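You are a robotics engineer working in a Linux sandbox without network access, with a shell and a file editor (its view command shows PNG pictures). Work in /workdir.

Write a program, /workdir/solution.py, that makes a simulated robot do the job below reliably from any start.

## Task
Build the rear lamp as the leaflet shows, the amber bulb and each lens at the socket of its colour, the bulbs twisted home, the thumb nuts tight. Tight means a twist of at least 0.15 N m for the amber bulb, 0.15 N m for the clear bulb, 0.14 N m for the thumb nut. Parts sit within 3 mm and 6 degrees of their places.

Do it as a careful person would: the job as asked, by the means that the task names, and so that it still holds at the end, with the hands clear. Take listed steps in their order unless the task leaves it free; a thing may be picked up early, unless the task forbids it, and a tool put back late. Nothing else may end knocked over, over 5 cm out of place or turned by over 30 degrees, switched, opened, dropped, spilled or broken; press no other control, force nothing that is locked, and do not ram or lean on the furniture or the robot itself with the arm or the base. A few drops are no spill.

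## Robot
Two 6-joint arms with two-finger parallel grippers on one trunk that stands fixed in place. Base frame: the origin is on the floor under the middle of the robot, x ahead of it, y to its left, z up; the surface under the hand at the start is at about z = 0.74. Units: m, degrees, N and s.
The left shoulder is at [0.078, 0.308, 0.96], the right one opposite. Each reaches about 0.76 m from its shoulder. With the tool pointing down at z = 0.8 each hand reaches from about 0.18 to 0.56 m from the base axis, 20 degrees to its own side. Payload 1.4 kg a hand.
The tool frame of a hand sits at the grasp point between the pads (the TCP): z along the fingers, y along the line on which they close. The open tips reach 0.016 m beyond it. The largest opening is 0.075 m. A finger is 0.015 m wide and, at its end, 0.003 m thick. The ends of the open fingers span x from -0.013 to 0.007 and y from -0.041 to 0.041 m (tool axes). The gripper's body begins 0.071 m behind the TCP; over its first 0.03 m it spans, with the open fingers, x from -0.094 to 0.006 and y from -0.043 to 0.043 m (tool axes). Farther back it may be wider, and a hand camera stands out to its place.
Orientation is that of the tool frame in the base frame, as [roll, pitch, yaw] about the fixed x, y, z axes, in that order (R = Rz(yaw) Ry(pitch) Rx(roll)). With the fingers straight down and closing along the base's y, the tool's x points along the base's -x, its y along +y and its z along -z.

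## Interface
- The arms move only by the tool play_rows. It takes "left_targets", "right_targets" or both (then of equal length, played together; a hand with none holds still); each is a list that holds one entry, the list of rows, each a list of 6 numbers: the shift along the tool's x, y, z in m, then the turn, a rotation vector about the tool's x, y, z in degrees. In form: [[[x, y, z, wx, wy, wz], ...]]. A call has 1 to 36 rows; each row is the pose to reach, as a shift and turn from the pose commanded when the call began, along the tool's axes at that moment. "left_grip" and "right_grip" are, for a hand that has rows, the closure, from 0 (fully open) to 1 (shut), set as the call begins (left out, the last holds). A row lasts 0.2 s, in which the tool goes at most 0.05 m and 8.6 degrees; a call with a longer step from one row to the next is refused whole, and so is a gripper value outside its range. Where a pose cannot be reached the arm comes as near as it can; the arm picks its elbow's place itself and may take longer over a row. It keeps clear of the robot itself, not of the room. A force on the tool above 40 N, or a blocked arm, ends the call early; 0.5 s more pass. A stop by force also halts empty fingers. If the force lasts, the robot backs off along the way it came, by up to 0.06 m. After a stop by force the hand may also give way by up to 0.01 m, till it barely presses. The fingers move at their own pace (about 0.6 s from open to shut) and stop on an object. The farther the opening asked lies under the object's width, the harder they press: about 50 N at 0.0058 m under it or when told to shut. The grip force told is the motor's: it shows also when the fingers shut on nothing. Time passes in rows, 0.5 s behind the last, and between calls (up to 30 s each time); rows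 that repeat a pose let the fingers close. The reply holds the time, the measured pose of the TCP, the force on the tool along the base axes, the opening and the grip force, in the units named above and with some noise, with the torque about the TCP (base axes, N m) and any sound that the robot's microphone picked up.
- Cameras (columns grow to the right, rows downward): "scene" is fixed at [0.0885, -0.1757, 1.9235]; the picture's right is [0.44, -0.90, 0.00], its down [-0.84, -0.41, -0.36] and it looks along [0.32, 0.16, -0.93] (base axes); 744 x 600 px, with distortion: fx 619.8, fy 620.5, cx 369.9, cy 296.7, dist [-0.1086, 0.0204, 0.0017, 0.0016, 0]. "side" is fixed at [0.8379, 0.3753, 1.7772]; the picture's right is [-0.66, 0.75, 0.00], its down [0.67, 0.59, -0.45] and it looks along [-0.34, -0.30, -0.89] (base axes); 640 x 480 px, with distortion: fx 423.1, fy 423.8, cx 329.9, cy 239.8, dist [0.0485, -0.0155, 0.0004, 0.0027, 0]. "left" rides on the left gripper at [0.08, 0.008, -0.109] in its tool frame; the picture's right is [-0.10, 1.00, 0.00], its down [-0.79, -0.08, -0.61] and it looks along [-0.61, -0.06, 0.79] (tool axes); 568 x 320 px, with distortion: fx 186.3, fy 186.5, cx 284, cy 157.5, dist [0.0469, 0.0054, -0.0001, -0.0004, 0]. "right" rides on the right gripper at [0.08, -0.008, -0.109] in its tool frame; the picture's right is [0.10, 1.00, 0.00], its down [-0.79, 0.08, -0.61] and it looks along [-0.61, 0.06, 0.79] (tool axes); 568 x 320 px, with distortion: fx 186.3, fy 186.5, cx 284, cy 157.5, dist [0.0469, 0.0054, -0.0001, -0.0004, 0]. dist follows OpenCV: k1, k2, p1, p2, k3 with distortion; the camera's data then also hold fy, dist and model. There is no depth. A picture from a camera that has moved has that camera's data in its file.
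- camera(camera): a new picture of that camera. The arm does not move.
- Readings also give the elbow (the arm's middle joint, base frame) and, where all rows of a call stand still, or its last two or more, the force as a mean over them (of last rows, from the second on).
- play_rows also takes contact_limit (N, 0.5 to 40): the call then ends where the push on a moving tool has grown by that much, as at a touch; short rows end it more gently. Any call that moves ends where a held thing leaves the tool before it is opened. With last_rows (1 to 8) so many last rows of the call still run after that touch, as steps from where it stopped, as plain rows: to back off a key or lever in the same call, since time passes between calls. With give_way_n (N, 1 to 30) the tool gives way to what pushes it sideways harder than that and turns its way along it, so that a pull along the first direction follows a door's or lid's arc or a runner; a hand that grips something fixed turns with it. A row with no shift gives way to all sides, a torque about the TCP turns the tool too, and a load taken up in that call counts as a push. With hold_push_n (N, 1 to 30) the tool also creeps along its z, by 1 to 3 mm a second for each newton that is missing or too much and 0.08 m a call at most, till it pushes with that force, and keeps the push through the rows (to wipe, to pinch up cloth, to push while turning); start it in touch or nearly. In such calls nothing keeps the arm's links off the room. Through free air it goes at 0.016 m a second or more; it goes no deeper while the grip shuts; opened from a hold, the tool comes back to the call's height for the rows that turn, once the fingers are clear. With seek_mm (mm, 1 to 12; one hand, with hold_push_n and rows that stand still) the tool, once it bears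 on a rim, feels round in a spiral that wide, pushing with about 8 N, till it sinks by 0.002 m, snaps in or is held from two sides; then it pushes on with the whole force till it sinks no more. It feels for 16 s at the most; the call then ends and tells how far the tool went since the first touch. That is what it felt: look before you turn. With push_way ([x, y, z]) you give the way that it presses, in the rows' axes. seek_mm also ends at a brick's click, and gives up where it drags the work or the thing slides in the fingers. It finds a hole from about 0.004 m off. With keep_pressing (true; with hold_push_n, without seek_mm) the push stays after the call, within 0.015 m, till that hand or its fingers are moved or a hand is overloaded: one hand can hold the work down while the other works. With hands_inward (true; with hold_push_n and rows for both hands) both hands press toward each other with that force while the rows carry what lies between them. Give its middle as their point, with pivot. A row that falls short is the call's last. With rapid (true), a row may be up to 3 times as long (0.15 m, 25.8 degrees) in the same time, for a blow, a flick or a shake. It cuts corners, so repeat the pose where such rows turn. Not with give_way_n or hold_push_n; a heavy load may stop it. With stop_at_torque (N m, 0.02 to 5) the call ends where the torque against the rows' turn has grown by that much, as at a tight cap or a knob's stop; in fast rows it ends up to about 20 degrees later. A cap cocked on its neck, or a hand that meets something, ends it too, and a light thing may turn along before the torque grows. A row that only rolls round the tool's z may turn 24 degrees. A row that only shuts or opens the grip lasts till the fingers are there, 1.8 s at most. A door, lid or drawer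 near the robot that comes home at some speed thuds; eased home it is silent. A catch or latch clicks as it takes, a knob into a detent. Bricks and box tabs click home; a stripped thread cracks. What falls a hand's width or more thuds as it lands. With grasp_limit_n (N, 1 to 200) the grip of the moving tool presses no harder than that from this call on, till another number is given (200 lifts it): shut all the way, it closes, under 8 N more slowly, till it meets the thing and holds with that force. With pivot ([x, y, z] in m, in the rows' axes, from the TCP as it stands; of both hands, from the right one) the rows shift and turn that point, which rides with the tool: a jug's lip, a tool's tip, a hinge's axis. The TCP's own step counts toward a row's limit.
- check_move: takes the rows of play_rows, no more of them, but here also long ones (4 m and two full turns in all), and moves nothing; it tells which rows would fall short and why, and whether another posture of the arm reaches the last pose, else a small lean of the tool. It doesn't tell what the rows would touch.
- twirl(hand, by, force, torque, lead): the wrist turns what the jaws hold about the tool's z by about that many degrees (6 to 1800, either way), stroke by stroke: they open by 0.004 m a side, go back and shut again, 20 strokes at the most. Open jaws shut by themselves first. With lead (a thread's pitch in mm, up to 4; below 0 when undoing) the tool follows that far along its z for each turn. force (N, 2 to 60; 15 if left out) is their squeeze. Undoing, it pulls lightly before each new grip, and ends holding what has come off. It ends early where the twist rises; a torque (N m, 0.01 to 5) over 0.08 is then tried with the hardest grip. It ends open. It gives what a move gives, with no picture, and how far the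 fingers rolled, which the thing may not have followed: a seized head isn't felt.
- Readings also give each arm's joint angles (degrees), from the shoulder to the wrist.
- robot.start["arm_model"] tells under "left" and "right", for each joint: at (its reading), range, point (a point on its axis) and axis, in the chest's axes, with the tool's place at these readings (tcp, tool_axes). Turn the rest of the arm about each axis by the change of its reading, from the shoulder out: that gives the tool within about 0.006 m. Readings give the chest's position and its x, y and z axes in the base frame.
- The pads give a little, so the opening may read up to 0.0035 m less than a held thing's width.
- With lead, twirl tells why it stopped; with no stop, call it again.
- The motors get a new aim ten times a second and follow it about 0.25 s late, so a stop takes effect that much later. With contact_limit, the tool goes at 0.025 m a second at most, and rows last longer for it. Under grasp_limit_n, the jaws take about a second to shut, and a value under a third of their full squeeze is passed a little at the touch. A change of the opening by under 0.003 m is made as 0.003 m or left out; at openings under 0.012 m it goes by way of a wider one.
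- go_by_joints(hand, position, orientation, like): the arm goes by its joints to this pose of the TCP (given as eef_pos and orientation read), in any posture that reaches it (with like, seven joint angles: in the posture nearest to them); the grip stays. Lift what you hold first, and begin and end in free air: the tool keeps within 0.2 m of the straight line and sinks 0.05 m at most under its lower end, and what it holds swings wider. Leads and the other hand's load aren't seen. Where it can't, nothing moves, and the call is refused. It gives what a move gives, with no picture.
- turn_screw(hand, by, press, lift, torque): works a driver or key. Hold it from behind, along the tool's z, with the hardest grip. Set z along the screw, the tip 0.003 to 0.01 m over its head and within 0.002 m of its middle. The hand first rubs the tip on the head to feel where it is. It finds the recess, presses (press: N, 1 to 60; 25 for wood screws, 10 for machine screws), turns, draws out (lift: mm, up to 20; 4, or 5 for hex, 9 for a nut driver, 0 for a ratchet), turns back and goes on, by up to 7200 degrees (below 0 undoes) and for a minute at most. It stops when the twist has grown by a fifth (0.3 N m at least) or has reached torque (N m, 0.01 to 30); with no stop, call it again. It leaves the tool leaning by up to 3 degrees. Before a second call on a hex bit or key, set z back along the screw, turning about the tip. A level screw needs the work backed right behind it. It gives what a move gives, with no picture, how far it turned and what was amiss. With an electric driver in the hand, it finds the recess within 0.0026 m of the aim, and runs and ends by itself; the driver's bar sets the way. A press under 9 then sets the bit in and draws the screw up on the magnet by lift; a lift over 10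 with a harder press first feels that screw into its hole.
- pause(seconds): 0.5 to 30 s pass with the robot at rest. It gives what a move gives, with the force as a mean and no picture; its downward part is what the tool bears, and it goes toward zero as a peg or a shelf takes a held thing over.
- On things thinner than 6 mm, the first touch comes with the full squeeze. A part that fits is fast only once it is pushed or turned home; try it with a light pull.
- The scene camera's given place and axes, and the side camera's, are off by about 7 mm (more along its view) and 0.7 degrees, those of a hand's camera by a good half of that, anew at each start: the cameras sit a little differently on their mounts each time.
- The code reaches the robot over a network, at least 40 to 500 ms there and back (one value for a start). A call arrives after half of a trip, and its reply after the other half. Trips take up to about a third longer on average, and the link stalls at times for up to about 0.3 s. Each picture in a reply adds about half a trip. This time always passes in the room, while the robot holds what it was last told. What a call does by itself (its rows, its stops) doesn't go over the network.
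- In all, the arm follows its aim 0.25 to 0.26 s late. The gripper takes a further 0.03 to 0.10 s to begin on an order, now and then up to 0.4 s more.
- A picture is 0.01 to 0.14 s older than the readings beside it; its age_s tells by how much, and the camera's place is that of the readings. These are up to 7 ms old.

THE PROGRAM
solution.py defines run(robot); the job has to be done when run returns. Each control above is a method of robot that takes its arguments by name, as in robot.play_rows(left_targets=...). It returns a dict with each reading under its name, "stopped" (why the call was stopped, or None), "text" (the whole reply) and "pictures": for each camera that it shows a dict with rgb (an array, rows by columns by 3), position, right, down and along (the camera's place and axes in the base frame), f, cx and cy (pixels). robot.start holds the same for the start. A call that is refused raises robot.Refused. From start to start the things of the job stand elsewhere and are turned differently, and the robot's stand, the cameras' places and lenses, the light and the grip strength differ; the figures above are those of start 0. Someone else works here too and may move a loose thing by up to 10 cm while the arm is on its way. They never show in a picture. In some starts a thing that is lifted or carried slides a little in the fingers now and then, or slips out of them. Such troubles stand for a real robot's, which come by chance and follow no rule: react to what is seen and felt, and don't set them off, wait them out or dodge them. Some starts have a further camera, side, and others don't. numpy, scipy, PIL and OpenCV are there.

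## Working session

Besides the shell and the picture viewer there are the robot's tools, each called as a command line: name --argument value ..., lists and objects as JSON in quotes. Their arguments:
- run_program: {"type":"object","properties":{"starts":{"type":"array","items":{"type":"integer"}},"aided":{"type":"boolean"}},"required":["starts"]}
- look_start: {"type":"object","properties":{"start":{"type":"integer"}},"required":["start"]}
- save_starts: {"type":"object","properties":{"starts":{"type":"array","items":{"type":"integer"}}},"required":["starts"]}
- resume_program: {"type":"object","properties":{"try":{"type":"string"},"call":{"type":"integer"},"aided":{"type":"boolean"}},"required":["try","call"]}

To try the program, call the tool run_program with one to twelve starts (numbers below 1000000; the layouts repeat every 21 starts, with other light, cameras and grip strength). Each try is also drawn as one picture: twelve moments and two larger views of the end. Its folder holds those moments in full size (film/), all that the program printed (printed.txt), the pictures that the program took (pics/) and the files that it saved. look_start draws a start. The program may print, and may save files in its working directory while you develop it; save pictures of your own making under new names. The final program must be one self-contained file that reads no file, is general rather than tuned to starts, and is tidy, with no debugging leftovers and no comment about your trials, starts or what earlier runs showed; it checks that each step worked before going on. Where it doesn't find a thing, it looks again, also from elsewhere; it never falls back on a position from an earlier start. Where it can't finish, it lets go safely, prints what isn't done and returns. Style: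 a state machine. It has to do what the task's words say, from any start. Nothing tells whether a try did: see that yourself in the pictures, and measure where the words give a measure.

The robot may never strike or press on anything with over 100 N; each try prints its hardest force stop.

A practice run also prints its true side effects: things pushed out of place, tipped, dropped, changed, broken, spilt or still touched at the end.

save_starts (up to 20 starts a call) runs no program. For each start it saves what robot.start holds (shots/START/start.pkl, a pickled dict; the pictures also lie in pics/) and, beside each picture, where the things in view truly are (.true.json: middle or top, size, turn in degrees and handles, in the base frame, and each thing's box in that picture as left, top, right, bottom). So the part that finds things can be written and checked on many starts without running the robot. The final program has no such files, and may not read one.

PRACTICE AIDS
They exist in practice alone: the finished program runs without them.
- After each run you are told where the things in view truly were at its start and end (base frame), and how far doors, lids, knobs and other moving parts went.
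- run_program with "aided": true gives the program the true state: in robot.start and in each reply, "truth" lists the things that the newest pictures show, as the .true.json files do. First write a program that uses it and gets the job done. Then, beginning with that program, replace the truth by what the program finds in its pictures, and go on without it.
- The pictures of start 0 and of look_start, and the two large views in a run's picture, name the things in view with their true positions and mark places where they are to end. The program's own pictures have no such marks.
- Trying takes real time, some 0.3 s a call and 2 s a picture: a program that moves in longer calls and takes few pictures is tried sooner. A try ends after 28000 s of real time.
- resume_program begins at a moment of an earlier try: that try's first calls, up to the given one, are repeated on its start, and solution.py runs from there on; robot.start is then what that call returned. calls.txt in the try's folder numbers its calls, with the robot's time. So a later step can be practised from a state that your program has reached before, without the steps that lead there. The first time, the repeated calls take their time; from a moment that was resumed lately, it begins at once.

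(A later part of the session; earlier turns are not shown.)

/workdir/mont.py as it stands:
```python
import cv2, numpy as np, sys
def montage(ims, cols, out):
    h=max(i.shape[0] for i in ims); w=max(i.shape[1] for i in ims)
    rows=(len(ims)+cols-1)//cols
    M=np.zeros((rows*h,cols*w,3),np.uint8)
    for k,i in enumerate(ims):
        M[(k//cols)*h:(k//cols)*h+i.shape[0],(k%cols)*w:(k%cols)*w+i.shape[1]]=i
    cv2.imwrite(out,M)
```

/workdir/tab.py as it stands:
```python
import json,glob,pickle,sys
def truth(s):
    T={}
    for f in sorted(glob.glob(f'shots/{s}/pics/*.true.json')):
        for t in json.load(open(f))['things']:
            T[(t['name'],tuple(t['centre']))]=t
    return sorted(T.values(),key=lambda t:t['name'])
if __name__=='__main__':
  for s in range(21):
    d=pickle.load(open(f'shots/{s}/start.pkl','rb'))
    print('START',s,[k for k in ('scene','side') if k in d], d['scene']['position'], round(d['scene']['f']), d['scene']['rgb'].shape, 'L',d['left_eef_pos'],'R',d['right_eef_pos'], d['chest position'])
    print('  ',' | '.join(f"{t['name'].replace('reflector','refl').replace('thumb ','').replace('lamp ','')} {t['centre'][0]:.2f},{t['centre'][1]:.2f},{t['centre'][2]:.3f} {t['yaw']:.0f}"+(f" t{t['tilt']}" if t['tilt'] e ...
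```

```bash
cd /workdir; python3 -c "
import pickle
d=pickle.load(open('shots/0/start.pkl','rb'))
print(d.keys())"; sed -i "s/\[k for k in ('scene','side') if k in d\], d\['scene'\]\['position'\], round(d\['scene'\]\['f'\]), d\['scene'\]\['rgb'\].shape/list(d['pictures']), d['pictures']['scene']['position'], round(d['pictures']['scene']['f']), d['pictures']['scene']['rgb'].shape/" tab.py; python3 tab.py
```

```text
dict_keys(['stopped', 'text', 'time_s', 'left_eef_pos', 'left_orientation', 'left_contact_force', 'left_moment', 'left_grip_width', 'left_gripper_force', 'left_joint angles', 'left_elbow', 'right_eef_pos', 'right_orientation', 'right_contact_force', 'right_moment', 'right_grip_width', 'right_gripper_force', 'right_joint angles', 'right_elbow', 'chest position', 'chest axes', 'pictures', 'arm_model'])
START 0 ['scene', 'right', 'left', 'side'] [ 0.0885 -0.1757  1.9235] 620 (600, 744, 3) L [0.2899, 0.4234, 0.9676] R [0.3354, -0.2067, 0.9639] [0.0, -0.0003, 0.96]
   amber bulb 0.33,0.21,0.751 19 t82 | amber lens 0.44,-0.48,0.759 168 | blue seal 0.65,0.31,0.758 -89 | bulb block 0.38,0.28,0.748 -90 | chrome bezel 0.58,-0.37,0.760 -100 | clear bulb 0.31,0.30,0.751 114 t82 | clear bulb 0.32,0.42,0.751 124 t82 | clear lens 0.43,-0.36,0.759 -78 | housing 0.46,-0.12,0.764 173 | red lens 0.44,-0.24,0.759 2 | refl block 0.48,0.31,0.747 -90 | refl bowl 0.48,0.10,0.756 -64 | refl bowl 0.58,0.10,0.756 13 | refl bowl 0.58,-0.00,0.756 -159 | nut 0.36,-0.22,0.747 -160 | nut 0.35,-0.40,0.747 122
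START 1 ['scene', 'right', 'left', 'side'] [0.135  0.1823 2.2319] 662 (600, 744, 3) L [0.3459, 0.1927, 0.9649] R [0.274, -0.4527, 0.9606] [0.0001, -0.0, 0.96]
   amber bulb 0.49,0.29,0.769 -94 | amber lens 0.54,-0.47,0.759 -112 | blue seal 0.74,0.27,0.758 -112 | bulb block 0.49,0.29,0.748 -94 | chrome bezel 0.69,-0.39,0.760 -90 | clear bulb 0.39,0.13,0.750 -118 t77 | clear bulb 0.46,0.42,0.751 -103 t82 | clear lens 0.52,-0.35,0.759 77 | housing 0.60,-0.01,0.764 -4 | red lens 0.46,-0.12,0.759 -96 | refl block 0.59,0.31,0.747 -90 | refl bowl 0.57,0.28,0.764 6 | refl bowl 0.69,0.49,0.756 -129 | refl bowl 0.51,0.11,0.756 148 | nut 0.54,-0.20,0.747 121 | nut 0.44,-0.19,0.747 -7
START 2 ['scene', 'right', 'left', 'side'] [ 0.187  -0.0736  1.932 ] 559 (600, 744, 3) L [0.2744, 0.4427, 0.9621] R [0.2478, -0.4799, 0.9609] [0.0, -0.0001, 0.9598]
   amber bulb 0.50,0.27,0.769 -85 | amber lens 0.54,-0.54,0.759 -12 | blue seal 0.73,0.32,0.758 -63 | bulb block 0.50,0.27,0.748 -85 | chrome bezel 0.70,-0.33,0.760 -97 | clear bulb 0.44,0.25,0.751 -111 t82 | clear bulb 0.47,0.47,0.751 114 t82 | clear lens 0.58,-0.35,0.759 -95 | housing 0.59,-0.05,0.764 -25 | red lens 0.58,-0.20,0.759 -90 | refl block 0.58,0.31,0.747 -90 | refl bowl 0.42,0.38,0.756 -1 | refl bowl 0.51,0.12,0.756 -58 | refl bowl 0.71,0.10,0.756 1 | nut 0.46,-0.23,0.747 -34 | nut 0.41,-0.32,0.747 -170
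START 3 ['scene', 'right', 'left', 'side'] [ 0.0328 -0.0502  2.2975] 728 (600, 744, 3) L [0.2828, 0.4264, 0.9609] R [0.3123, -0.2411, 0.9635] [-0.0001, 0.0, 0.9601]
   amber bulb 0.27,0.22,0.751 36 t82 | amber lens 0.39,-0.56,0.759 -40 | blue seal 0.57,0.30,0.758 -93 | bulb block 0.33,0.23,0.748 -90 | chrome bezel 0.56,-0.37,0.760 -93 | clear bulb 0.33,0.06,0.751 -77 t82 | clear bulb 0.33,0.28,0.769 -90 | clear lens 0.44,-0.42,0.759 -81 | housing 0.40,-0.06,0.764 13 | red lens 0.45,-0.26,0.759 -87 | refl block 0.44,0.30,0.747 -85 | refl bowl 0.33,0.40,0.756 -174 | refl bowl 0.46,0.11,0.756 65 | refl bowl 0.44,0.30,0.764 -142 | nut 0.43,-0.16,0.747 -153 | nut 0.33,-0.22,0.747 174
START 4 ['scene', 'right', 'left', 'side'] [ 0.146  -0.3006  2.241 ] 691 (600, 744, 3) L [0.2888, 0.4263, 1.0148] R [0.3206, -0.2298, 0.9627] [-0.0, -0.0001, 0.96]
   amber bulb 0.42,0.10,0.751 -74 t82 | amber lens 0.54,-0.59,0.759 104 | blue seal 0.67,0.23,0.758 -88 | bulb block 0.48,0.18,0.748 -90 | chrome bezel 0.71,-0.49,0.760 -107 | clear bulb 0.43,0.01,0.751 123 t82 | clear bulb 0.44,0.18,0.751 15 t82 | clear lens 0.56,-0.47,0.759 -85 | housing 0.58,-0.11,0.764 -81 | red lens 0.49,-0.34,0.759 -173 | refl bowl 0.48,0.35,0.756 95 | refl bowl 0.57,0.34,0.756 -165 | refl bowl 0.44,-0.11,0.756 -40 | nut 0.42,-0.30,0.747 -116 | nut 0.43,-0.45,0.747 -42
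START 5 ['scene', 'right', 'left', 'side'] [ 0.2748 -0.1145  1.9707] 578 (600, 744, 3) L [0.2669, 0.4625, 0.9934] R [0.2594, -0.4649, 0.9613] [-0.0, -0.0001, 0.96]
   amber bulb 0.37,0.24,0.751 101 t82 | amber lens 0.46,-0.53,0.759 -139 | blue seal 0.77,0.27,0.758 -116 | bulb block 0.45,0.22,0.748 -99 | chrome bezel 0.67,-0.38,0.760 -85 | clear bulb 0.36,0.18,0.751 93 t82 | clear bulb 0.46,0.27,0.769 -99 | clear lens 0.55,-0.26,0.759 -97 | housing 0.56,-0.04,0.764 -148 | red lens 0.43,-0.28,0.759 1 | refl block 0.57,0.27,0.747 -85 | refl bowl 0.56,0.41,0.756 -112 | refl bowl 0.47,0.42,0.756 161 | refl bowl 0.59,0.16,0.764 -151 | nut 0.43,-0.36,0.747 -122 | nut 0.51,-0.36,0.747 -41
START 6 ['scene', 'right', 'left', 'side'] [ 0.2233 -0.2527  1.9101] 548 (600, 744, 3) L [0.2584, 0.4642, 0.9598] R [0.2621, -0.4596, 0.9607] [-0.0001, -0.0, 0.96]
   amber bulb 0.48,0.25,0.751 -14 t82 | amber lens 0.42,-0.46,0.759 -106 | blue seal 0.69,0.36,0.758 -78 | bulb block 0.43,0.28,0.748 -90 | chrome bezel 0.64,-0.38,0.760 -88 | clear bulb 0.38,0.12,0.751 -98 t82 | clear bulb 0.43,0.33,0.769 -90 | clear lens 0.53,-0.38,0.759 -85 | housing 0.63,-0.01,0.764 -75 | red lens 0.47,-0.20,0.759 -94 | refl block 0.55,0.34,0.747 -92 | refl bowl 0.55,0.39,0.764 -147 | refl bowl 0.45,0.47,0.756 -121 | refl bowl 0.50,-0.08,0.756 -81 | nut 0.40,-0.27,0.747 23 | nut 0.44,-0.33,0.747 -150
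START 7 ['scene', 'right', 'left', 'side'] [ 0.1841 -0.216   1.8795] 618 (600, 744, 3) L [0.2344, 0.4938, 0.9619] R [0.2844, -0.4305, 0.9606] [-0.0, -0.0, 0.9603]
   amber bulb 0.41,0.36,0.751 33 t82 | amber lens 0.63,-0.42,0.759 86 | blue seal 0.71,0.41,0.758 -95 | bulb block 0.48,0.38,0.748 -90 | chrome bezel 0.69,-0.20,0.760 -88 | clear bulb 0.42,0.28,0.751 179 t82 | clear bulb 0.41,0.47,0.751 144 t82 | clear lens 0.54,-0.28,0.759 -122 | housing 0.48,0.08,0.764 126 | red lens 0.56,-0.14,0.759 -156 | refl block 0.56,0.39,0.747 -81 | refl bowl 0.57,0.59,0.756 -68 | refl bowl 0.58,0.36,0.764 -109 | refl bowl 0.45,0.56,0.756 31 | nut 0.44,-0.13,0.747 30 | nut 0.42,-0.19,0.747 -100
START 8 ['scene', 'right', 'left', 'side'] [0.0028 0.2401 2.2364] 728 (600, 744, 3) L [0.3162, 0.1063, 0.9643] R [0.2497, -0.4752, 0.9615] [-0.0001, -0.0001, 0.9601]
   amber bulb 0.33,0.15,0.751 91 t82 | amber lens 0.46,-0.45,0.759 -179 | blue seal 0.58,0.37,0.758 -85 | bulb block 0.41,0.30,0.748 -87 | chrome bezel 0.60,-0.39,0.760 -92 | clear bulb 0.41,0.17,0.751 20 t82 | clear bulb 0.41,0.36,0.769 -87 | clear lens 0.45,-0.35,0.759 -77 | housing 0.45,-0.03,0.764 34 | red lens 0.48,-0.25,0.759 154 | refl block 0.48,0.30,0.747 -88 | refl bowl 0.70,0.28,0.756 114 | refl bowl 0.48,0.30,0.764 -88 | refl bowl 0.33,0.34,0.756 37 | nut 0.36,-0.19,0.747 123 | nut 0.35,-0.44,0.747 -50
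START 9 ['scene', 'right', 'left', 'side'] [ 0.3215 -0.0575  1.9372] 553 (600, 744, 3) L [0.2687, 0.4497, 0.9612] R [0.2558, -0.4738, 0.96] [0.0001, 0.0001, 0.96]
   amber bulb 0.42,0.34,0.751 -117 t82 | amber lens 0.48,-0.48,0.759 52 | blue seal 0.71,0.34,0.758 -96 | bulb block 0.48,0.28,0.748 -90 | chrome bezel 0.73,-0.38,0.760 -94 | clear bulb 0.46,0.12,0.751 -177 t82 | clear bulb 0.49,0.45,0.751 -49 t82 | clear lens 0.55,-0.36,0.759 -118 | housing 0.58,0.00,0.764 -93 | red lens 0.58,-0.24,0.759 -80 | refl block 0.58,0.31,0.747 -90 | refl bowl 0.59,0.50,0.756 -58 | refl bowl 0.46,0.04,0.756 105 | refl bowl 0.72,0.13,0.756 21 | nut 0.44,-0.18,0.747 118 | nut 0.44,-0.26,0.747 46
START 10 ['scene', 'right', 'left', 'side'] [ 0.2204 -0.1554  1.9277] 582 (600, 744, 3) L [0.32, 0.1004, 0.9641] R [0.3495, -0.1807, 0.9639] [-0.0001, -0.0001, 0.9601]
   amber bulb 0.32,0.11,0.751 -141 t82 | amber lens 0.39,-0.45,0.759 -86 | blue seal 0.60,0.24,0.758 -103 | bulb block 0.38,0.18,0.748 -90 | chrome bezel 0.57,-0.46,0.760 -91 | clear bulb 0.43,-0.11,0.751 -78 t82 | clear bulb 0.34,0.20,0.751 -95 t81 | clear lens 0.48,-0.44,0.759 -90 | housing 0.58,-0.12,0.764 -102 | red lens 0.47,-0.34,0.759 -86 | refl block 0.47,0.21,0.747 -92 | refl bowl 0.48,0.17,0.764 1 | refl bowl 0.47,0.41,0.756 -147 | refl bowl 0.35,-0.17,0.756 -147 | nut 0.44,-0.20,0.747 -151 | nut 0.36,-0.52,0.747 -124
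START 11 ['scene', 'right', 'left', 'side'] [ 0.0401 -0.0289  2.222 ] 728 (600, 744, 3) L [0.2511, 0.4778, 0.9606] R [0.2734, -0.4476, 0.9615] [0.0, 0.0001, 0.96]
   amber bulb 0.41,0.31,0.751 64 t82 | amber lens 0.57,-0.36,0.759 -87 | blue seal 0.70,0.44,0.758 -93 | bulb block 0.48,0.38,0.748 -90 | chrome bezel 0.67,-0.28,0.760 -91 | clear bulb 0.53,0.18,0.751 -57 t82 | clear bulb 0.42,0.43,0.751 25 t82 | clear lens 0.56,-0.26,0.759 93 | housing 0.58,0.06,0.764 9 | red lens 0.53,-0.11,0.759 121 | refl block 0.58,0.35,0.747 -99 | refl bowl 0.55,0.42,0.760 -104 t18 | refl bowl 0.58,0.30,0.764 99 | refl bowl 0.51,0.60,0.756 109 | nut 0.55,-0.18,0.747 -3 | nut 0.43,-0.27,0.747 66
START 12 ['scene', 'right', 'left', 'side'] [0.2181 0.125  2.2573] 728 (600, 744, 3) L [0.2848, 0.4253, 1.0055] R [0.3486, -0.2597, 0.964] [-0.0, 0.0, 0.9601]
   amber bulb 0.42,0.23,0.751 -179 t82 | amber lens 0.55,-0.44,0.759 -135 | blue seal 0.70,0.32,0.758 -98 | bulb block 0.48,0.28,0.748 -90 | chrome bezel 0.71,-0.39,0.760 -97 | clear bulb 0.45,0.14,0.751 97 t82 | clear bulb 0.42,0.31,0.751 73 t82 | clear lens 0.47,-0.32,0.759 -89 | housing 0.61,-0.10,0.764 -173 | red lens 0.58,-0.24,0.759 -90 | refl block 0.58,0.31,0.747 -90 | refl bowl 0.45,0.50,0.756 -88 | refl bowl 0.70,0.02,0.756 -122 | refl bowl 0.54,0.10,0.756 -83 | nut 0.56,-0.31,0.747 140 | nut 0.42,-0.43,0.747 2
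START 13 ['scene', 'right', 'left', 'side'] [0.1429 0.5623 2.189 ] 628 (600, 744, 3) L [0.3117, 0.24, 0.9963] R [0.3051, -0.3851, 0.9625] [0.0, 0.0001, 0.9601]
   amber bulb 0.29,0.35,0.749 123 t75 | amber lens 0.43,-0.37,0.759 -73 | blue seal 0.59,0.44,0.758 -91 | bulb block 0.38,0.38,0.748 -90 | chrome bezel 0.67,-0.28,0.760 -111 | clear bulb 0.31,0.24,0.751 -95 t82 | clear bulb 0.32,0.43,0.751 -65 t82 | clear lens 0.46,-0.23,0.759 -86 | housing 0.51,0.17,0.764 -179 | red lens 0.46,-0.04,0.759 -63 | refl block 0.50,0.44,0.747 -91 | refl bowl 0.48,0.40,0.764 70 | refl bowl 0.39,0.56,0.756 80 | refl bowl 0.54,0.06,0.756 -5 | nut 0.36,-0.12,0.747 112 | nut 0.40,-0.29,0.747 179
START 14 ['scene', 'right', 'left', 'side'] [0.0634 0.2537 2.2779] 728 (600, 744, 3) L [0.298, 0.1543, 0.9978] R [0.2951, -0.1531, 0.9858] [0.0001, -0.0001, 0.9601]
   amber bulb 0.38,0.23,0.751 -53 t82 | amber lens 0.51,-0.51,0.759 3 | blue seal 0.70,0.35,0.758 -63 | bulb block 0.43,0.28,0.748 -90 | chrome bezel 0.67,-0.39,0.760 -87 | clear bulb 0.43,0.02,0.751 159 t82 | clear bulb 0.37,0.35,0.751 -45 t82 | clear lens 0.55,-0.35,0.759 28 | housing 0.57,-0.01,0.764 -90 | red lens 0.44,-0.12,0.759 -26 | refl block 0.53,0.30,0.747 -98 | refl bowl 0.45,0.47,0.756 128 | refl bowl 0.53,0.34,0.764 -83 | refl bowl 0.70,-0.01,0.756 -122 | nut 0.39,-0.27,0.747 120 | nut 0.45,-0.45,0.747 -158
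START 15 ['scene', 'right', 'left', 'side'] [0.2829 0.3079 1.8756] 544 (600, 744, 3) L [0.3051, 0.2511, 0.9891] R [0.2919, -0.4119, 0.9914] [0.0001, 0.0, 0.96]
   amber bulb 0.43,0.38,0.769 -90 | amber lens 0.48,-0.36,0.759 -118 | blue seal 0.67,0.39,0.758 -102 | bulb block 0.43,0.38,0.748 -90 | chrome bezel 0.67,-0.20,0.760 -94 | clear bulb 0.37,0.37,0.751 -29 t82 | clear bulb 0.38,0.45,0.751 48 t82 | clear lens 0.54,-0.25,0.759 165 | housing 0.46,0.11,0.764 117 | red lens 0.48,-0.13,0.759 -121 | refl block 0.54,0.44,0.747 -95 | refl bowl 0.51,0.58,0.760 -85 t62 | refl bowl 0.49,0.44,0.760 -107 t62 | refl bowl 0.66,0.04,0.756 -123 | nut 0.40,-0.11,0.747 -129 | nut 0.38,-0.16,0.747 89
START 16 ['scene', 'right', 'left', 'side'] [ 0.3514 -0.0047  1.9304] 551 (600, 744, 3) L [0.2741, 0.4434, 0.9596] R [0.2488, -0.4846, 0.9611] [0.0002, 0.0001, 0.9601]
   amber bulb 0.49,0.25,0.769 -92 | amber lens 0.51,-0.44,0.759 21 | blue seal 0.67,0.33,0.758 -92 | bulb block 0.49,0.25,0.748 -92 | chrome bezel 0.70,-0.39,0.760 -96 | clear bulb 0.42,0.18,0.751 140 t82 | clear bulb 0.42,0.30,0.751 139 t82 | clear lens 0.55,-0.34,0.759 -94 | housing 0.64,-0.00,0.764 -91 | red lens 0.56,-0.25,0.759 -4 | refl block 0.58,0.31,0.747 -90 | refl bowl 0.49,0.41,0.756 115 | refl bowl 0.47,-0.06,0.756 65 | refl bowl 0.49,0.10,0.756 -169 | nut 0.55,-0.15,0.747 -106 | nut 0.49,-0.25,0.747 125
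START 17 ['scene', 'right', 'left', 'side'] [0.2    0.1803 1.9267] 570 (600, 744, 3) L [0.2885, 0.4248, 0.9886] R [0.3461, -0.1876, 0.9638] [0.0, 0.0001, 0.96]
   amber bulb 0.33,0.22,0.751 -80 t82 | amber lens 0.40,-0.54,0.759 -75 | blue seal 0.59,0.32,0.758 -84 | bulb block 0.38,0.28,0.748 -90 | chrome bezel 0.59,-0.37,0.760 -99 | clear bulb 0.54,0.09,0.751 -53 t82 | clear bulb 0.34,0.33,0.751 98 t82 | clear lens 0.41,-0.41,0.759 69 | housing 0.49,-0.07,0.764 30 | red lens 0.44,-0.24,0.759 -78 | refl block 0.49,0.32,0.747 -91 | refl bowl 0.40,0.44,0.756 170 | refl bowl 0.62,0.11,0.756 37 | refl bowl 0.48,0.27,0.764 -121 | nut 0.36,-0.27,0.747 169 | nut 0.32,-0.27,0.747 -57
START 18 ['scene', 'right', 'left', 'side'] [0.2497 0.1873 1.9385] 500 (600, 744, 3) L [0.21, 0.5108, 1.0086] R [0.3, -0.4014, 0.9965] [0.0001, 0.0001, 0.96]
   amber bulb 0.38,0.44,0.751 -55 t82 | amber lens 0.45,-0.35,0.759 157 | blue seal 0.67,0.44,0.758 -92 | bulb block 0.43,0.38,0.748 -90 | chrome bezel 0.68,-0.28,0.760 -76 | clear bulb 0.39,0.34,0.751 91 t82 | clear bulb 0.38,0.52,0.751 117 t82 | clear lens 0.54,-0.25,0.759 -92 | housing 0.58,0.08,0.764 -125 | red lens 0.52,-0.15,0.759 -74 | refl bowl 0.56,0.44,0.764 59 | refl bowl 0.56,0.61,0.756 121 | refl bowl 0.57,0.32,0.764 9 | spark plug carton 0.46,-0.74,0.751 -86 | nut 0.43,-0.10,0.747 -102 | nut 0.40,-0.15,0.747 28
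START 19 ['scene', 'right', 'left', 'side'] [ 0.1267 -0.1262  1.9107] 559 (600, 744, 3) L [0.269, 0.4504, 0.9615] R [0.2542, -0.4736, 0.9601] [0.0, -0.0001, 0.96]
   amber bulb 0.45,0.09,0.751 -75 t82 | amber lens 0.55,-0.53,0.759 31 | blue seal 0.71,0.37,0.758 -85 | bulb block 0.48,0.28,0.748 -90 | chrome bezel 0.70,-0.38,0.760 -91 | clear bulb 0.60,0.16,0.751 28 t82 | clear bulb 0.43,0.36,0.751 -39 t82 | clear lens 0.56,-0.36,0.759 -25 | housing 0.69,0.00,0.764 -91 | red lens 0.56,-0.24,0.759 -61 | refl block 0.59,0.35,0.747 -91 | refl bowl 0.48,0.44,0.756 155 | refl bowl 0.59,0.26,0.764 -118 | refl bowl 0.48,-0.01,0.756 -21 | nut 0.48,-0.17,0.747 -81 | nut 0.48,-0.37,0.747 11
START 20 ['scene', 'right', 'left', 'side'] [ 0.256  -0.3291  1.8692] 569 (600, 744, 3) L [0.2843, 0.4328, 0.9813] R [0.3344, -0.2077, 0.9637] [-0.0, 0.0001, 0.9598]
   amber bulb 0.43,0.24,0.751 82 t82 | amber lens 0.53,-0.49,0.759 176 | blue seal 0.68,0.32,0.758 -92 | bulb block 0.48,0.28,0.748 -90 | chrome bezel 0.69,-0.31,0.760 -85 | clear bulb 0.41,0.15,0.751 -180 t82 | clear bulb 0.51,0.42,0.751 -131 t82 | clear lens 0.52,-0.37,0.759 -9 | housing 0.47,-0.04,0.764 -88 | red lens 0.58,-0.18,0.759 3 | refl block 0.58,0.31,0.747 -90 | refl bowl 0.71,0.01,0.756 -91 | refl bowl 0.59,0.10,0.756 7 | refl bowl 0.63,-0.07,0.756 -108 | nut 0.50,-0.29,0.747 -81 | nut 0.45,-0.34,0.747 154
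```

```bash
cd /workdir; cat > geo.py <<'E'
import numpy as np, cv2, pickle
def proj(p,P):
    P=np.atleast_2d(P)-p['position']
    z=P@p['along']; x=P@p['right']/z; y=P@p['down']/z
    k1,k2,p1,p2,k3=p['dist']; r2=x*x+y*y; f=1+k1*r2+k2*r2*r2+k3*r2**3
    xd=x*f+2*p1*x*y+p2*(r2+2*x*x); yd=y*f+p1*(r2+2*y*y)+2*p2*x*y
    return np.c_[xd*p['f']+p['cx'],yd*p['fy']+p['cy']]
def ortho(p,x0,x1,y0,y1,z,res):
    xs=np.arange(x1,x0,-res); ys=np.arange(y1,y0,-res)
    X,Y=np.meshgrid(xs,ys,indexing='ij')
    uv=proj(p,np.c_[X.ravel(),Y.ravel(),np.full(X.size,z)]).reshape(*X.shape,2).astype(np.float32)
    return cv2.remap(np.ascontiguousarray(p['rgb'][...,::-1]),uv[...,0],uv[...,1],cv2.INTER_CUBIC)
def load(s): return pickle.load(open(f'shots/{s}/start.pkl','rb'))
E
python3 -c "
from geo import *; from mont import *
ims=[]
for s in range(7,21):
    i=ortho(load(s)['pictures']['scene'],0.24,0.86,-0.66,0.68,0.75,0.002); cv2.putText(i,str(s),(10,30),0,1,(0,0,255),2); ims.append(i)
montage(ims,3,'v/m1.png')
"
```

```text
(no output)
```

View /workdir/v/m1.png

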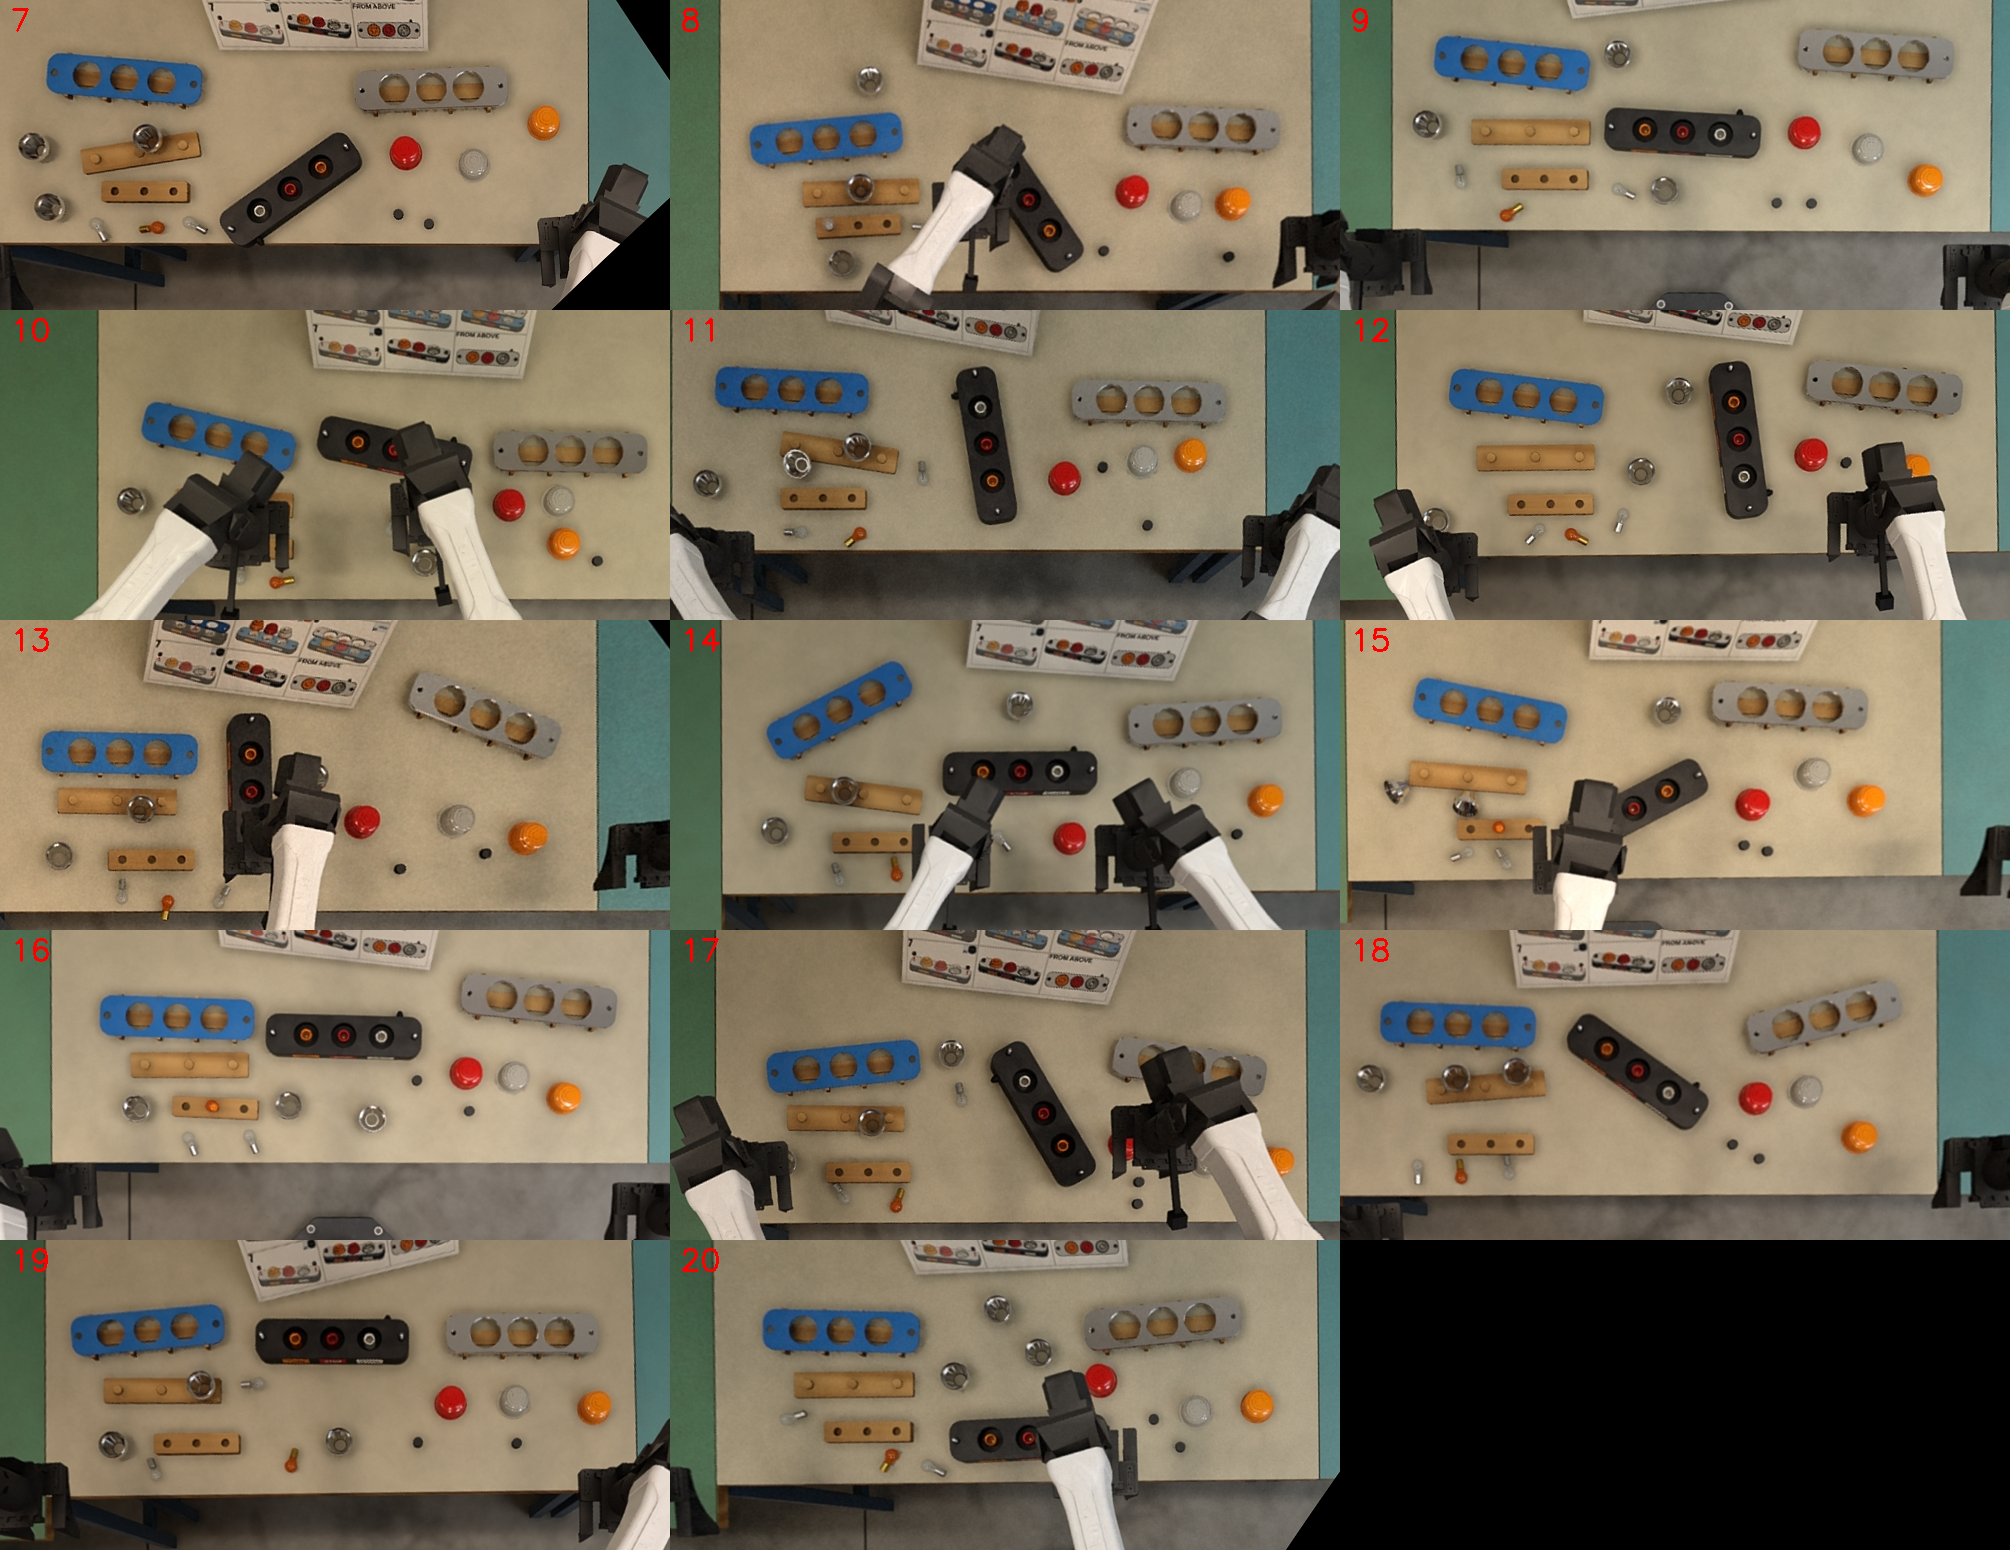

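```bash
cd /workdir; cat > solution.py <<'E'
import numpy as np, os, time, pickle
from scipy.spatial.transform import Rotation as Ro
def R_of(rpy): return Ro.from_euler('xyz',rpy,degrees=True).as_matrix()
def tool(yaw,tilt=0,az=0):
    R=Ro.from_euler('z',yaw,degrees=True).as_matrix()@np.diag([-1.,1,-1])
    ax=np.array([np.sin(np.radians(az)),-np.cos(np.radians(az)),0])
    return Ro.from_rotvec(ax*np.radians(tilt)).as_matrix()@R
def run(robot):
    print(os.getcwd(), os.listdir('.'), os.path.exists('/workdir/geo.py'))
    print([m for m in dir(robot) if not m.startswith('_')])
    s=robot.start
    cmd={h:(np.array(s[h+'_eef_pos']),R_of(s[h+'_orientation'])) for h in('left','right')}
    log=[]
    def move(h,p,R,**k):
        p0,R0=cmd[h]; d=R0.T@(np.array(p)-p0); w=Ro.from_matrix(R0.T@R).as_rotvec(degrees=True)
        n=int(max(1,np.ceil(np.linalg.norm(d)/0.03),np.ceil(np.linalg.norm(w)/7)))
        rows=[list(np.r_[d,w]*(i+1)/n) for i in range(n)]
        t=time.time()
        r=robot.play_rows(**{h+'_targets':[rows]},**k)
        cmd[h]=(np.array(p),R)
        print('move',h,p,'->',r[h+'_eef_pos'],r[h+'_orientation'],r[h+'_contact_force'],r['stopped'],list(r['pictures']),round(time.time()-t,2),r['time_s'])
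        log.append(r)
        return r
    r=move('right',[0.40,-0.12,0.90],tool(0))
    print(r['text']); print(r.keys())
    r=robot.camera(camera='right'); print(r['text'],r.keys()); log.append(r)
    r=move('right',[0.40,-0.12,0.82],tool(0)); log.append(robot.camera(camera='right'))
    r=move('right',[0.46,-0.12,0.81],tool(0)); log.append(robot.camera(camera='right'))
    r=move('right',[0.46,-0.12,0.81],tool(80)); log.append(robot.camera(camera='right'))
    r=move('right',[0.36,-0.216,0.80],tool(0)); log.append(robot.camera(camera='right'))
    r=move('right',[0.43,-0.356,0.81],tool(0)); log.append(robot.camera(camera='right'))
    r=move('right',[0.57,-0.37,0.81],tool(0,20,0)); log.append(robot.camera(camera='right'))
    r=move('left',[0.33,0.21,0.80],tool(0)); log.append(robot.camera(camera='left'))
    r=move('left',[0.32,0.30,0.79],tool(0)); log.append(robot.camera(camera='left'))
    r=move('left',[0.46,0.10,0.82],tool(0)); log.append(robot.camera(camera='left'))
    r=move('left',[0.62,0.30,0.82],tool(0,25,0)); log.append(robot.camera(camera='left'))
    r=robot.check_move(left_targets=[[[-0.3,0,0,0,0,0]]]); print(r)
    pickle.dump(log,open('log.pkl','wb'))
E
```

```text
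(no output)
```

run_program --starts '[0]' --aided true

```text
start 0: the program ran to its end; ended at 25 s after 23 calls; force stops 0; side effects: none; picture: runs/003_start0/film.png
truly, at the start (base frame, m): lamp housing middle [0.462, -0.117, 0.764], turned 173.0 degrees; reflector bowl middle [0.479, 0.098, 0.756], turned -64.0 degrees; amber lens middle [0.442, -0.479, 0.759], turned 168.0 degrees; reflector bowl middle [0.584, 0.096, 0.756], turned 13.0 degrees; red lens middle [0.444, -0.245, 0.759], turned 2.0 degrees; reflector bowl middle [0.579, -0.001, 0.756], turned -159.0 degrees; clear lens middle [0.427, -0.356, 0.759], turned -78.0 degrees; blue seal middle [0.65, 0.306, 0.758], turned -89.0 degrees; chrome bezel middle [0.584, -0.371, 0.76], turned -100.0 degrees; amber bulb middle [0.326, 0.207, 0.751], turned 19.0 degrees; clear bulb middle [0.314, 0.299, 0.751], turned 114.0 degrees; clear bulb middle [0.319, 0.421, 0.751], turned 124.0 degrees; thumb nut middle [0.36, -0.216, 0.747], turned -160.0 degrees; thumb nut middle [0.349, -0.401, 0.747], turned 122.0 degrees; bulb block middle [0.383, 0.276, 0.748], turned -90.0 degrees; reflector block middle [0.478, 0.306, 0.747], turned -90.0 degrees
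truly, at the end (base frame, m): lamp housing middle [0.462, -0.117, 0.764], turned 173.0 degrees; reflector bowl middle [0.479, 0.098, 0.756], turned -64.0 degrees; amber lens middle [0.442, -0.479, 0.759], turned 168.0 degrees; reflector bowl middle [0.584, 0.096, 0.756], turned 13.0 degrees; red lens middle [0.444, -0.245, 0.759], turned 2.0 degrees; reflector bowl middle [0.579, -0.001, 0.756], turned -159.0 degrees; clear lens middle [0.427, -0.356, 0.759], turned -78.0 degrees; blue seal middle [0.65, 0.306, 0.758], turned -89.0 degrees; chrome bezel middle [0.584, -0.371, 0.76], turned -100.0 degrees; amber bulb middle [0.326, 0.207, 0.751], turned 19.0 degrees; clear bulb middle [0.314, 0.299, 0.751], turned 114.0 degrees; clear bulb middle [0.319, 0.421, 0.751], turned 124.0 degrees; thumb nut middle [0.36, -0.216, 0.747], turned -160.0 degrees; thumb nut middle [0.349, -0.401, 0.747], turned 122.0 degrees; bezel rest middle [0.584, -0.371, 0.748], turned -100.0 degrees; seal rest middle [0.65, 0.306, 0.748], turned -89.0 degrees
m here)", 'left hand would fall short': "row 1 (row 1: the arm can't take that pose from this posture; short by 0.27 m and 0.0 degrees; no clear posture reaches the last pose from here)", 'truth': [{'name': 'lamp housing', 'centre': [0.462, -0.117, 0.764], 'size': [0.306, 0.094, 0.049], 'yaw': 173.0, 'tilt': 0, 'foot_top_z': [0.74, 0.789]}, {'name': 'reflector bowl', 'centre': [0.479, 0.098, 0.756], 'size': [0.054, 0.054, 0.032], 'yaw': -64.0, 'tilt': 0, 'foot_top_z': [0.74, 0.772]}, {'name': 'amber lens', 'centre': [0.442, -0.479, 0.759], 'size': [0.066, 0.066, 0.038], 'yaw': 168.0, 'tilt': 0, 'foot_top_z': [0.74, 0.778]}, {'name': 'reflector bowl', 'centre': [0.584, 0.096, 0.756], 'size': [0.054, 0.054, 0.032], 'yaw': 13.0, 'tilt':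 0, 'foot_top_z': [0.74, 0.772]}, {'name': 'red lens', 'centre': [0.444, -0.245, 0.759], 'size': [0.066, 0.066, 0.038], 'yaw': 2.0, 'tilt': 0, 'foot_top_z': [0.74, 0.778]}, {'name': 'reflector bowl', 'centre': [0.579, -0.001, 0.756], 'size': [0.054, 0.054, 0.032], 'yaw': -159.0, 'tilt': 0, 'foot_top_z': [0.74, 0.772]}, {'name': 'clear lens', 'centre': [0.427, -0.356, 0.759], 'size': [0.066, 0.066, 0.038], 'yaw': -78.0, 'tilt': 0, 'foot_top_z': [0.74, 0.778]}, {'name': 'blue seal', 'centre': [0.65, 0.306, 0.758], 'size': [0.306, 0.08, 0.002], 'yaw': -89.0, 'tilt': 0, 'foot_top_z': [0.757, 0.759]}, {'name': 'chrome bezel', 'centre': [0.584, -0.371, 0.76], 'size': [0.306, 0.08, 0.006], 'yaw': -100.0, 'tilt': 0, 'foot_top_z': [0.757, 0.763]}, {'name': 'amber bulb', 'centre': [0.326, 0.207, 0.751], 'size': [0.026, 0.026, 0.05], 'yaw': 19.0, 'tilt': 82, 'foot_top_z': [0.731, 0.77]}, {'name': 'clear bulb', 'centre': [0.314, 0.299, 0.751], 'size': [0.026, 0.026, 0.05], 'yaw': 114.0, 'tilt': 82, 'foot_top_z': [0.731, 0.77]}, {'name': 'clear bulb', 'centre': [0.319, 0.421, 0.751], 'size': [0.026, 0.026, 0.05], 'yaw': 124.0, 'tilt': 82, 'foot_top_z': [0.731, 0.77]}, {'name': 'thumb nut', 'centre': [0.36, -0.216, 0.747], 'size': [0.02, 0.019, 0.014], 'yaw': -160.0, 'tilt': 0, 'foot_top_z': [0.74, 0.754]}, {'name': 'thumb nut', 'centre': [0.349, -0.401, 0.747], 'size': [0.02, 0.019, 0.014], 'yaw': 122.0, 'tilt': 0, 'foot_top_z': [0.74, 0.754]}, {'name': 'bezel rest', 'centre': [0.584, -0.371, 0.748], 'size': [0.244, 0.088, 0.017], 'yaw': -100.0, 'tilt': 0, 'foot_top_z': [0.74, 0.757]}, {'name': 'seal rest', 'centre': [0.65, 0.306, 0.748], 'size': [0.244, 0.088, 0.017], 'yaw': -89.0, 'tilt': 0, 'foot_top_z': [0.74, 0.757]}], 'pictures': {}}
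```

```bash
cd /workdir; ls runs/003_start0 runs/003_start0/pics | head -80 | tr '\n' ' '; cut -c1-900 runs/003_start0/printed.txt; cat runs/003_start0/calls.txt | cut -c1-150 | head -8
```

```text
runs/003_start0: calls.txt film film.png log.pkl pics printed.txt solution.py  runs/003_start0/pics: 000_left.json 000_left.png 000_right.json 000_right.png 000_scene.json 000_scene.png 000_side.json 000_side.png 002_right.json 002_right.png 004_right.json 004_right.png 006_right.json 006_right.png 009_right.json 009_right.png 011_right.json 011_right.png 014_right.json 014_right.png 016_right.json 016_right.png 018_left.json 018_left.png 021_left.json 021_left.png 023_left.json 023_left.png 026_left.json 026_left.png /workdir/runs/003_start0 ['.link', 'solution.py', 'printed.txt', 'pics'] True
['Refused', 'start']
move right [0.4, -0.12, 0.9] -> [0.3989, -0.1209, 0.901] [179.5, -0.1, -179.7] [-5.4, -3.5, -1.0] None [] 0.36 1.8
time_s: 1.8
left_eef_pos: [0.2898, 0.4235, 0.9676]
left_orientation: [179.8, -0.8, -179.2]
left_contact_force: [0.2, 0.3, -0.6]
left_moment: [-0.05, -0.02, 0.02]
left_grip_width: 0.0749
left_gripper_force: 0.0
left_joint angles: [-24.1, 6.8, 0.0, 100.3, 73.5, 90.4, -23.3]
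left_elbow: [0.1069, 0.321, 1.2221]
right_eef_pos: [0.3989, -0.1209, 0.901]
right_orientation: [179.5, -0.1, -179.7]
right_contact_force: [-5.4, -3.5, -1.0]
right_moment: [0.05, -0.01, 0.07]
right_grip_width: 0.0749
right_gripper_force: 0.0
right_joint angles: [24.9, 35.3, 0.0, 76.3, 68.3, 89.4, 24.6]
right_elbow: [0.2171, -0.227, 1.1749]
right joints allow a turn about the tool's z of: [90.0, -150.0]
chest position: [0.0, -0.0003, 0.96]
chest axes: [[1.0, 0.0, 0.0], [0.0, 1.0, 0.0], [0.0, 0.0, 1.0]]
dict_keys(['stopped', 'text', 'time_s', 'left_eef_pos', 'left_orientation', 'left_contact_force', 'left_moment', 'left_grip_width', 'left_gripper_force', 'left_joint angles', 'left_elbow', 'right_eef_pos', 'right_orientation', 'right_contact_force', 'right_moment', 'right_grip_width', 'right_gripper_force', 'right_joint angles', 'right_elbow', "right joints allow a turn about the tool's z of", 'chest position', 'chest axes', 'truth', 'pictures'])
taken dict_keys(['stopped', 'text', 'taken', 'truth', 'pictures'])
move right [0.4, -0.12, 0.82] -> [0.4032, -0.1183, 0.825] [179.6, -0.2, -179.8] [0.7, -0.9, 1.3] None [] 0.25 3.2
move right [0.46, -0.12, 0.81] -> [0.4644, -0.116, 0.8144] [178.9, 1.6, 179.5] [-6.7, -2.2, 0.0] None [] 0.26 4.6
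move right [0.46, -0.12, 0.81] -> [0.4563, -0.1221, 0.8001] [178.4, -0.9, -102.0] [6.3, 2.4, -1.7] None [] 0.51 7.8
move right [0.36, -0.216, 0.8] -> [0.3572, -0.2162, 0.7956] [-179.8, -1.9, -178.2] [4.7, 1.0, -0.8] None [] 0.52 11.0
move right [0.43, -0.356, 0.81] -> [0.431, -0.355, 0.812] [-179.7, 1.5, 179.0] [-5.7, -0.1, 0.8] None [] 0.33 13.0
move right [0.57, -0.37, 0.81] -> [0.5664, -0.3705, 0.8199] [-179.5, 19.8, 180.0] [-6.9, 2.0, 0.8] None [] 0.31 14.8
move left [0.33, 0.21, 0.8] -> [0.3288, 0.2137, 0.8058] [-179.8, -0.5, 178.7] [-1.5, 0.7, 2.0] None [] 0.48 17.5
move left [0.32, 0.3, 0.79] -> [0.3171, 0.2994, 0.7882] [180.0, -1.4, -178.7] [3.7, 0.2, -1.5] None [] 0.29 19.1
move left [0.46, 0.1, 0.82] -> [0.47, 0.0965, 0.8273] [-178.3, 2.8, 179.0] [-5.4, 2.8, 0.7] None [] 0.43 21.7
move left [0.62, 0.3, 0.82] -> [0.6117, 0.3009, 0.8253] [179.3, 24.1, -178.8] [-8.9, 0.2, 0.2] None [] 0.45 24.3
{'stopped': None, 'text': "left hand would fall short: row 1 (row 1: the arm can't take that pose from this posture; short by 0.27 m and 0.0 degrees; no clear posture reaches the last pose from here)", 'left hand would fall short': "row 1 (row 1: the arm can't take that pose from this posture; short by 0.27 m and 0.0 degrees; no clear posture reaches the last pose from here)", 'truth': [{'name': 'lamp housing', 'centre': [0.462, -0.117, 0.764], 'size': [0.306, 0.094, 0.049], 'yaw': 173.0, 'tilt': 0, 'foot_top_z': [0.74, 0.789]}, {'name': 'reflector bowl', 'centre': [0.479, 0.098, 0.756], 'size': [0.054, 0.054, 0.032], 'yaw': -64.0, 'tilt': 0, 'foot_top_z': [0.74, 0.772]}, {'name': 'amber lens', 'centre': [0.442, -0.479, 0.759], 'size': [0.066, 0.066, 0.038], 'yaw': 168.0, 'tilt': 0, 'foot_top_z': [0.74, 0.778]}, {'name': 'reflector bowl', 'centre': [0.584, 0.096, 0.756], 'size':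 [0.054, 
1 1.8 s play_rows
2 1.9 s camera
3 3.2 s play_rows
4 3.3 s camera
5 4.6 s play_rows
6 4.7 s camera
7 7.8 s play_rows
8 7.9 s camera
```

```bash
cd /workdir; python3 -c "
import cv2,glob
from mont import *
fs=sorted(glob.glob('runs/003_start0/pics/0*_*.png'))[4:]
ims=[cv2.resize(cv2.imread(f),None,fx=1.75,fy=1.75,interpolation=cv2.INTER_CUBIC) for f in fs]
montage(ims[:6],2,'v/m1.png');montage(ims[6:],2,'v/m2.png')
"
```

```text
(no output)
```

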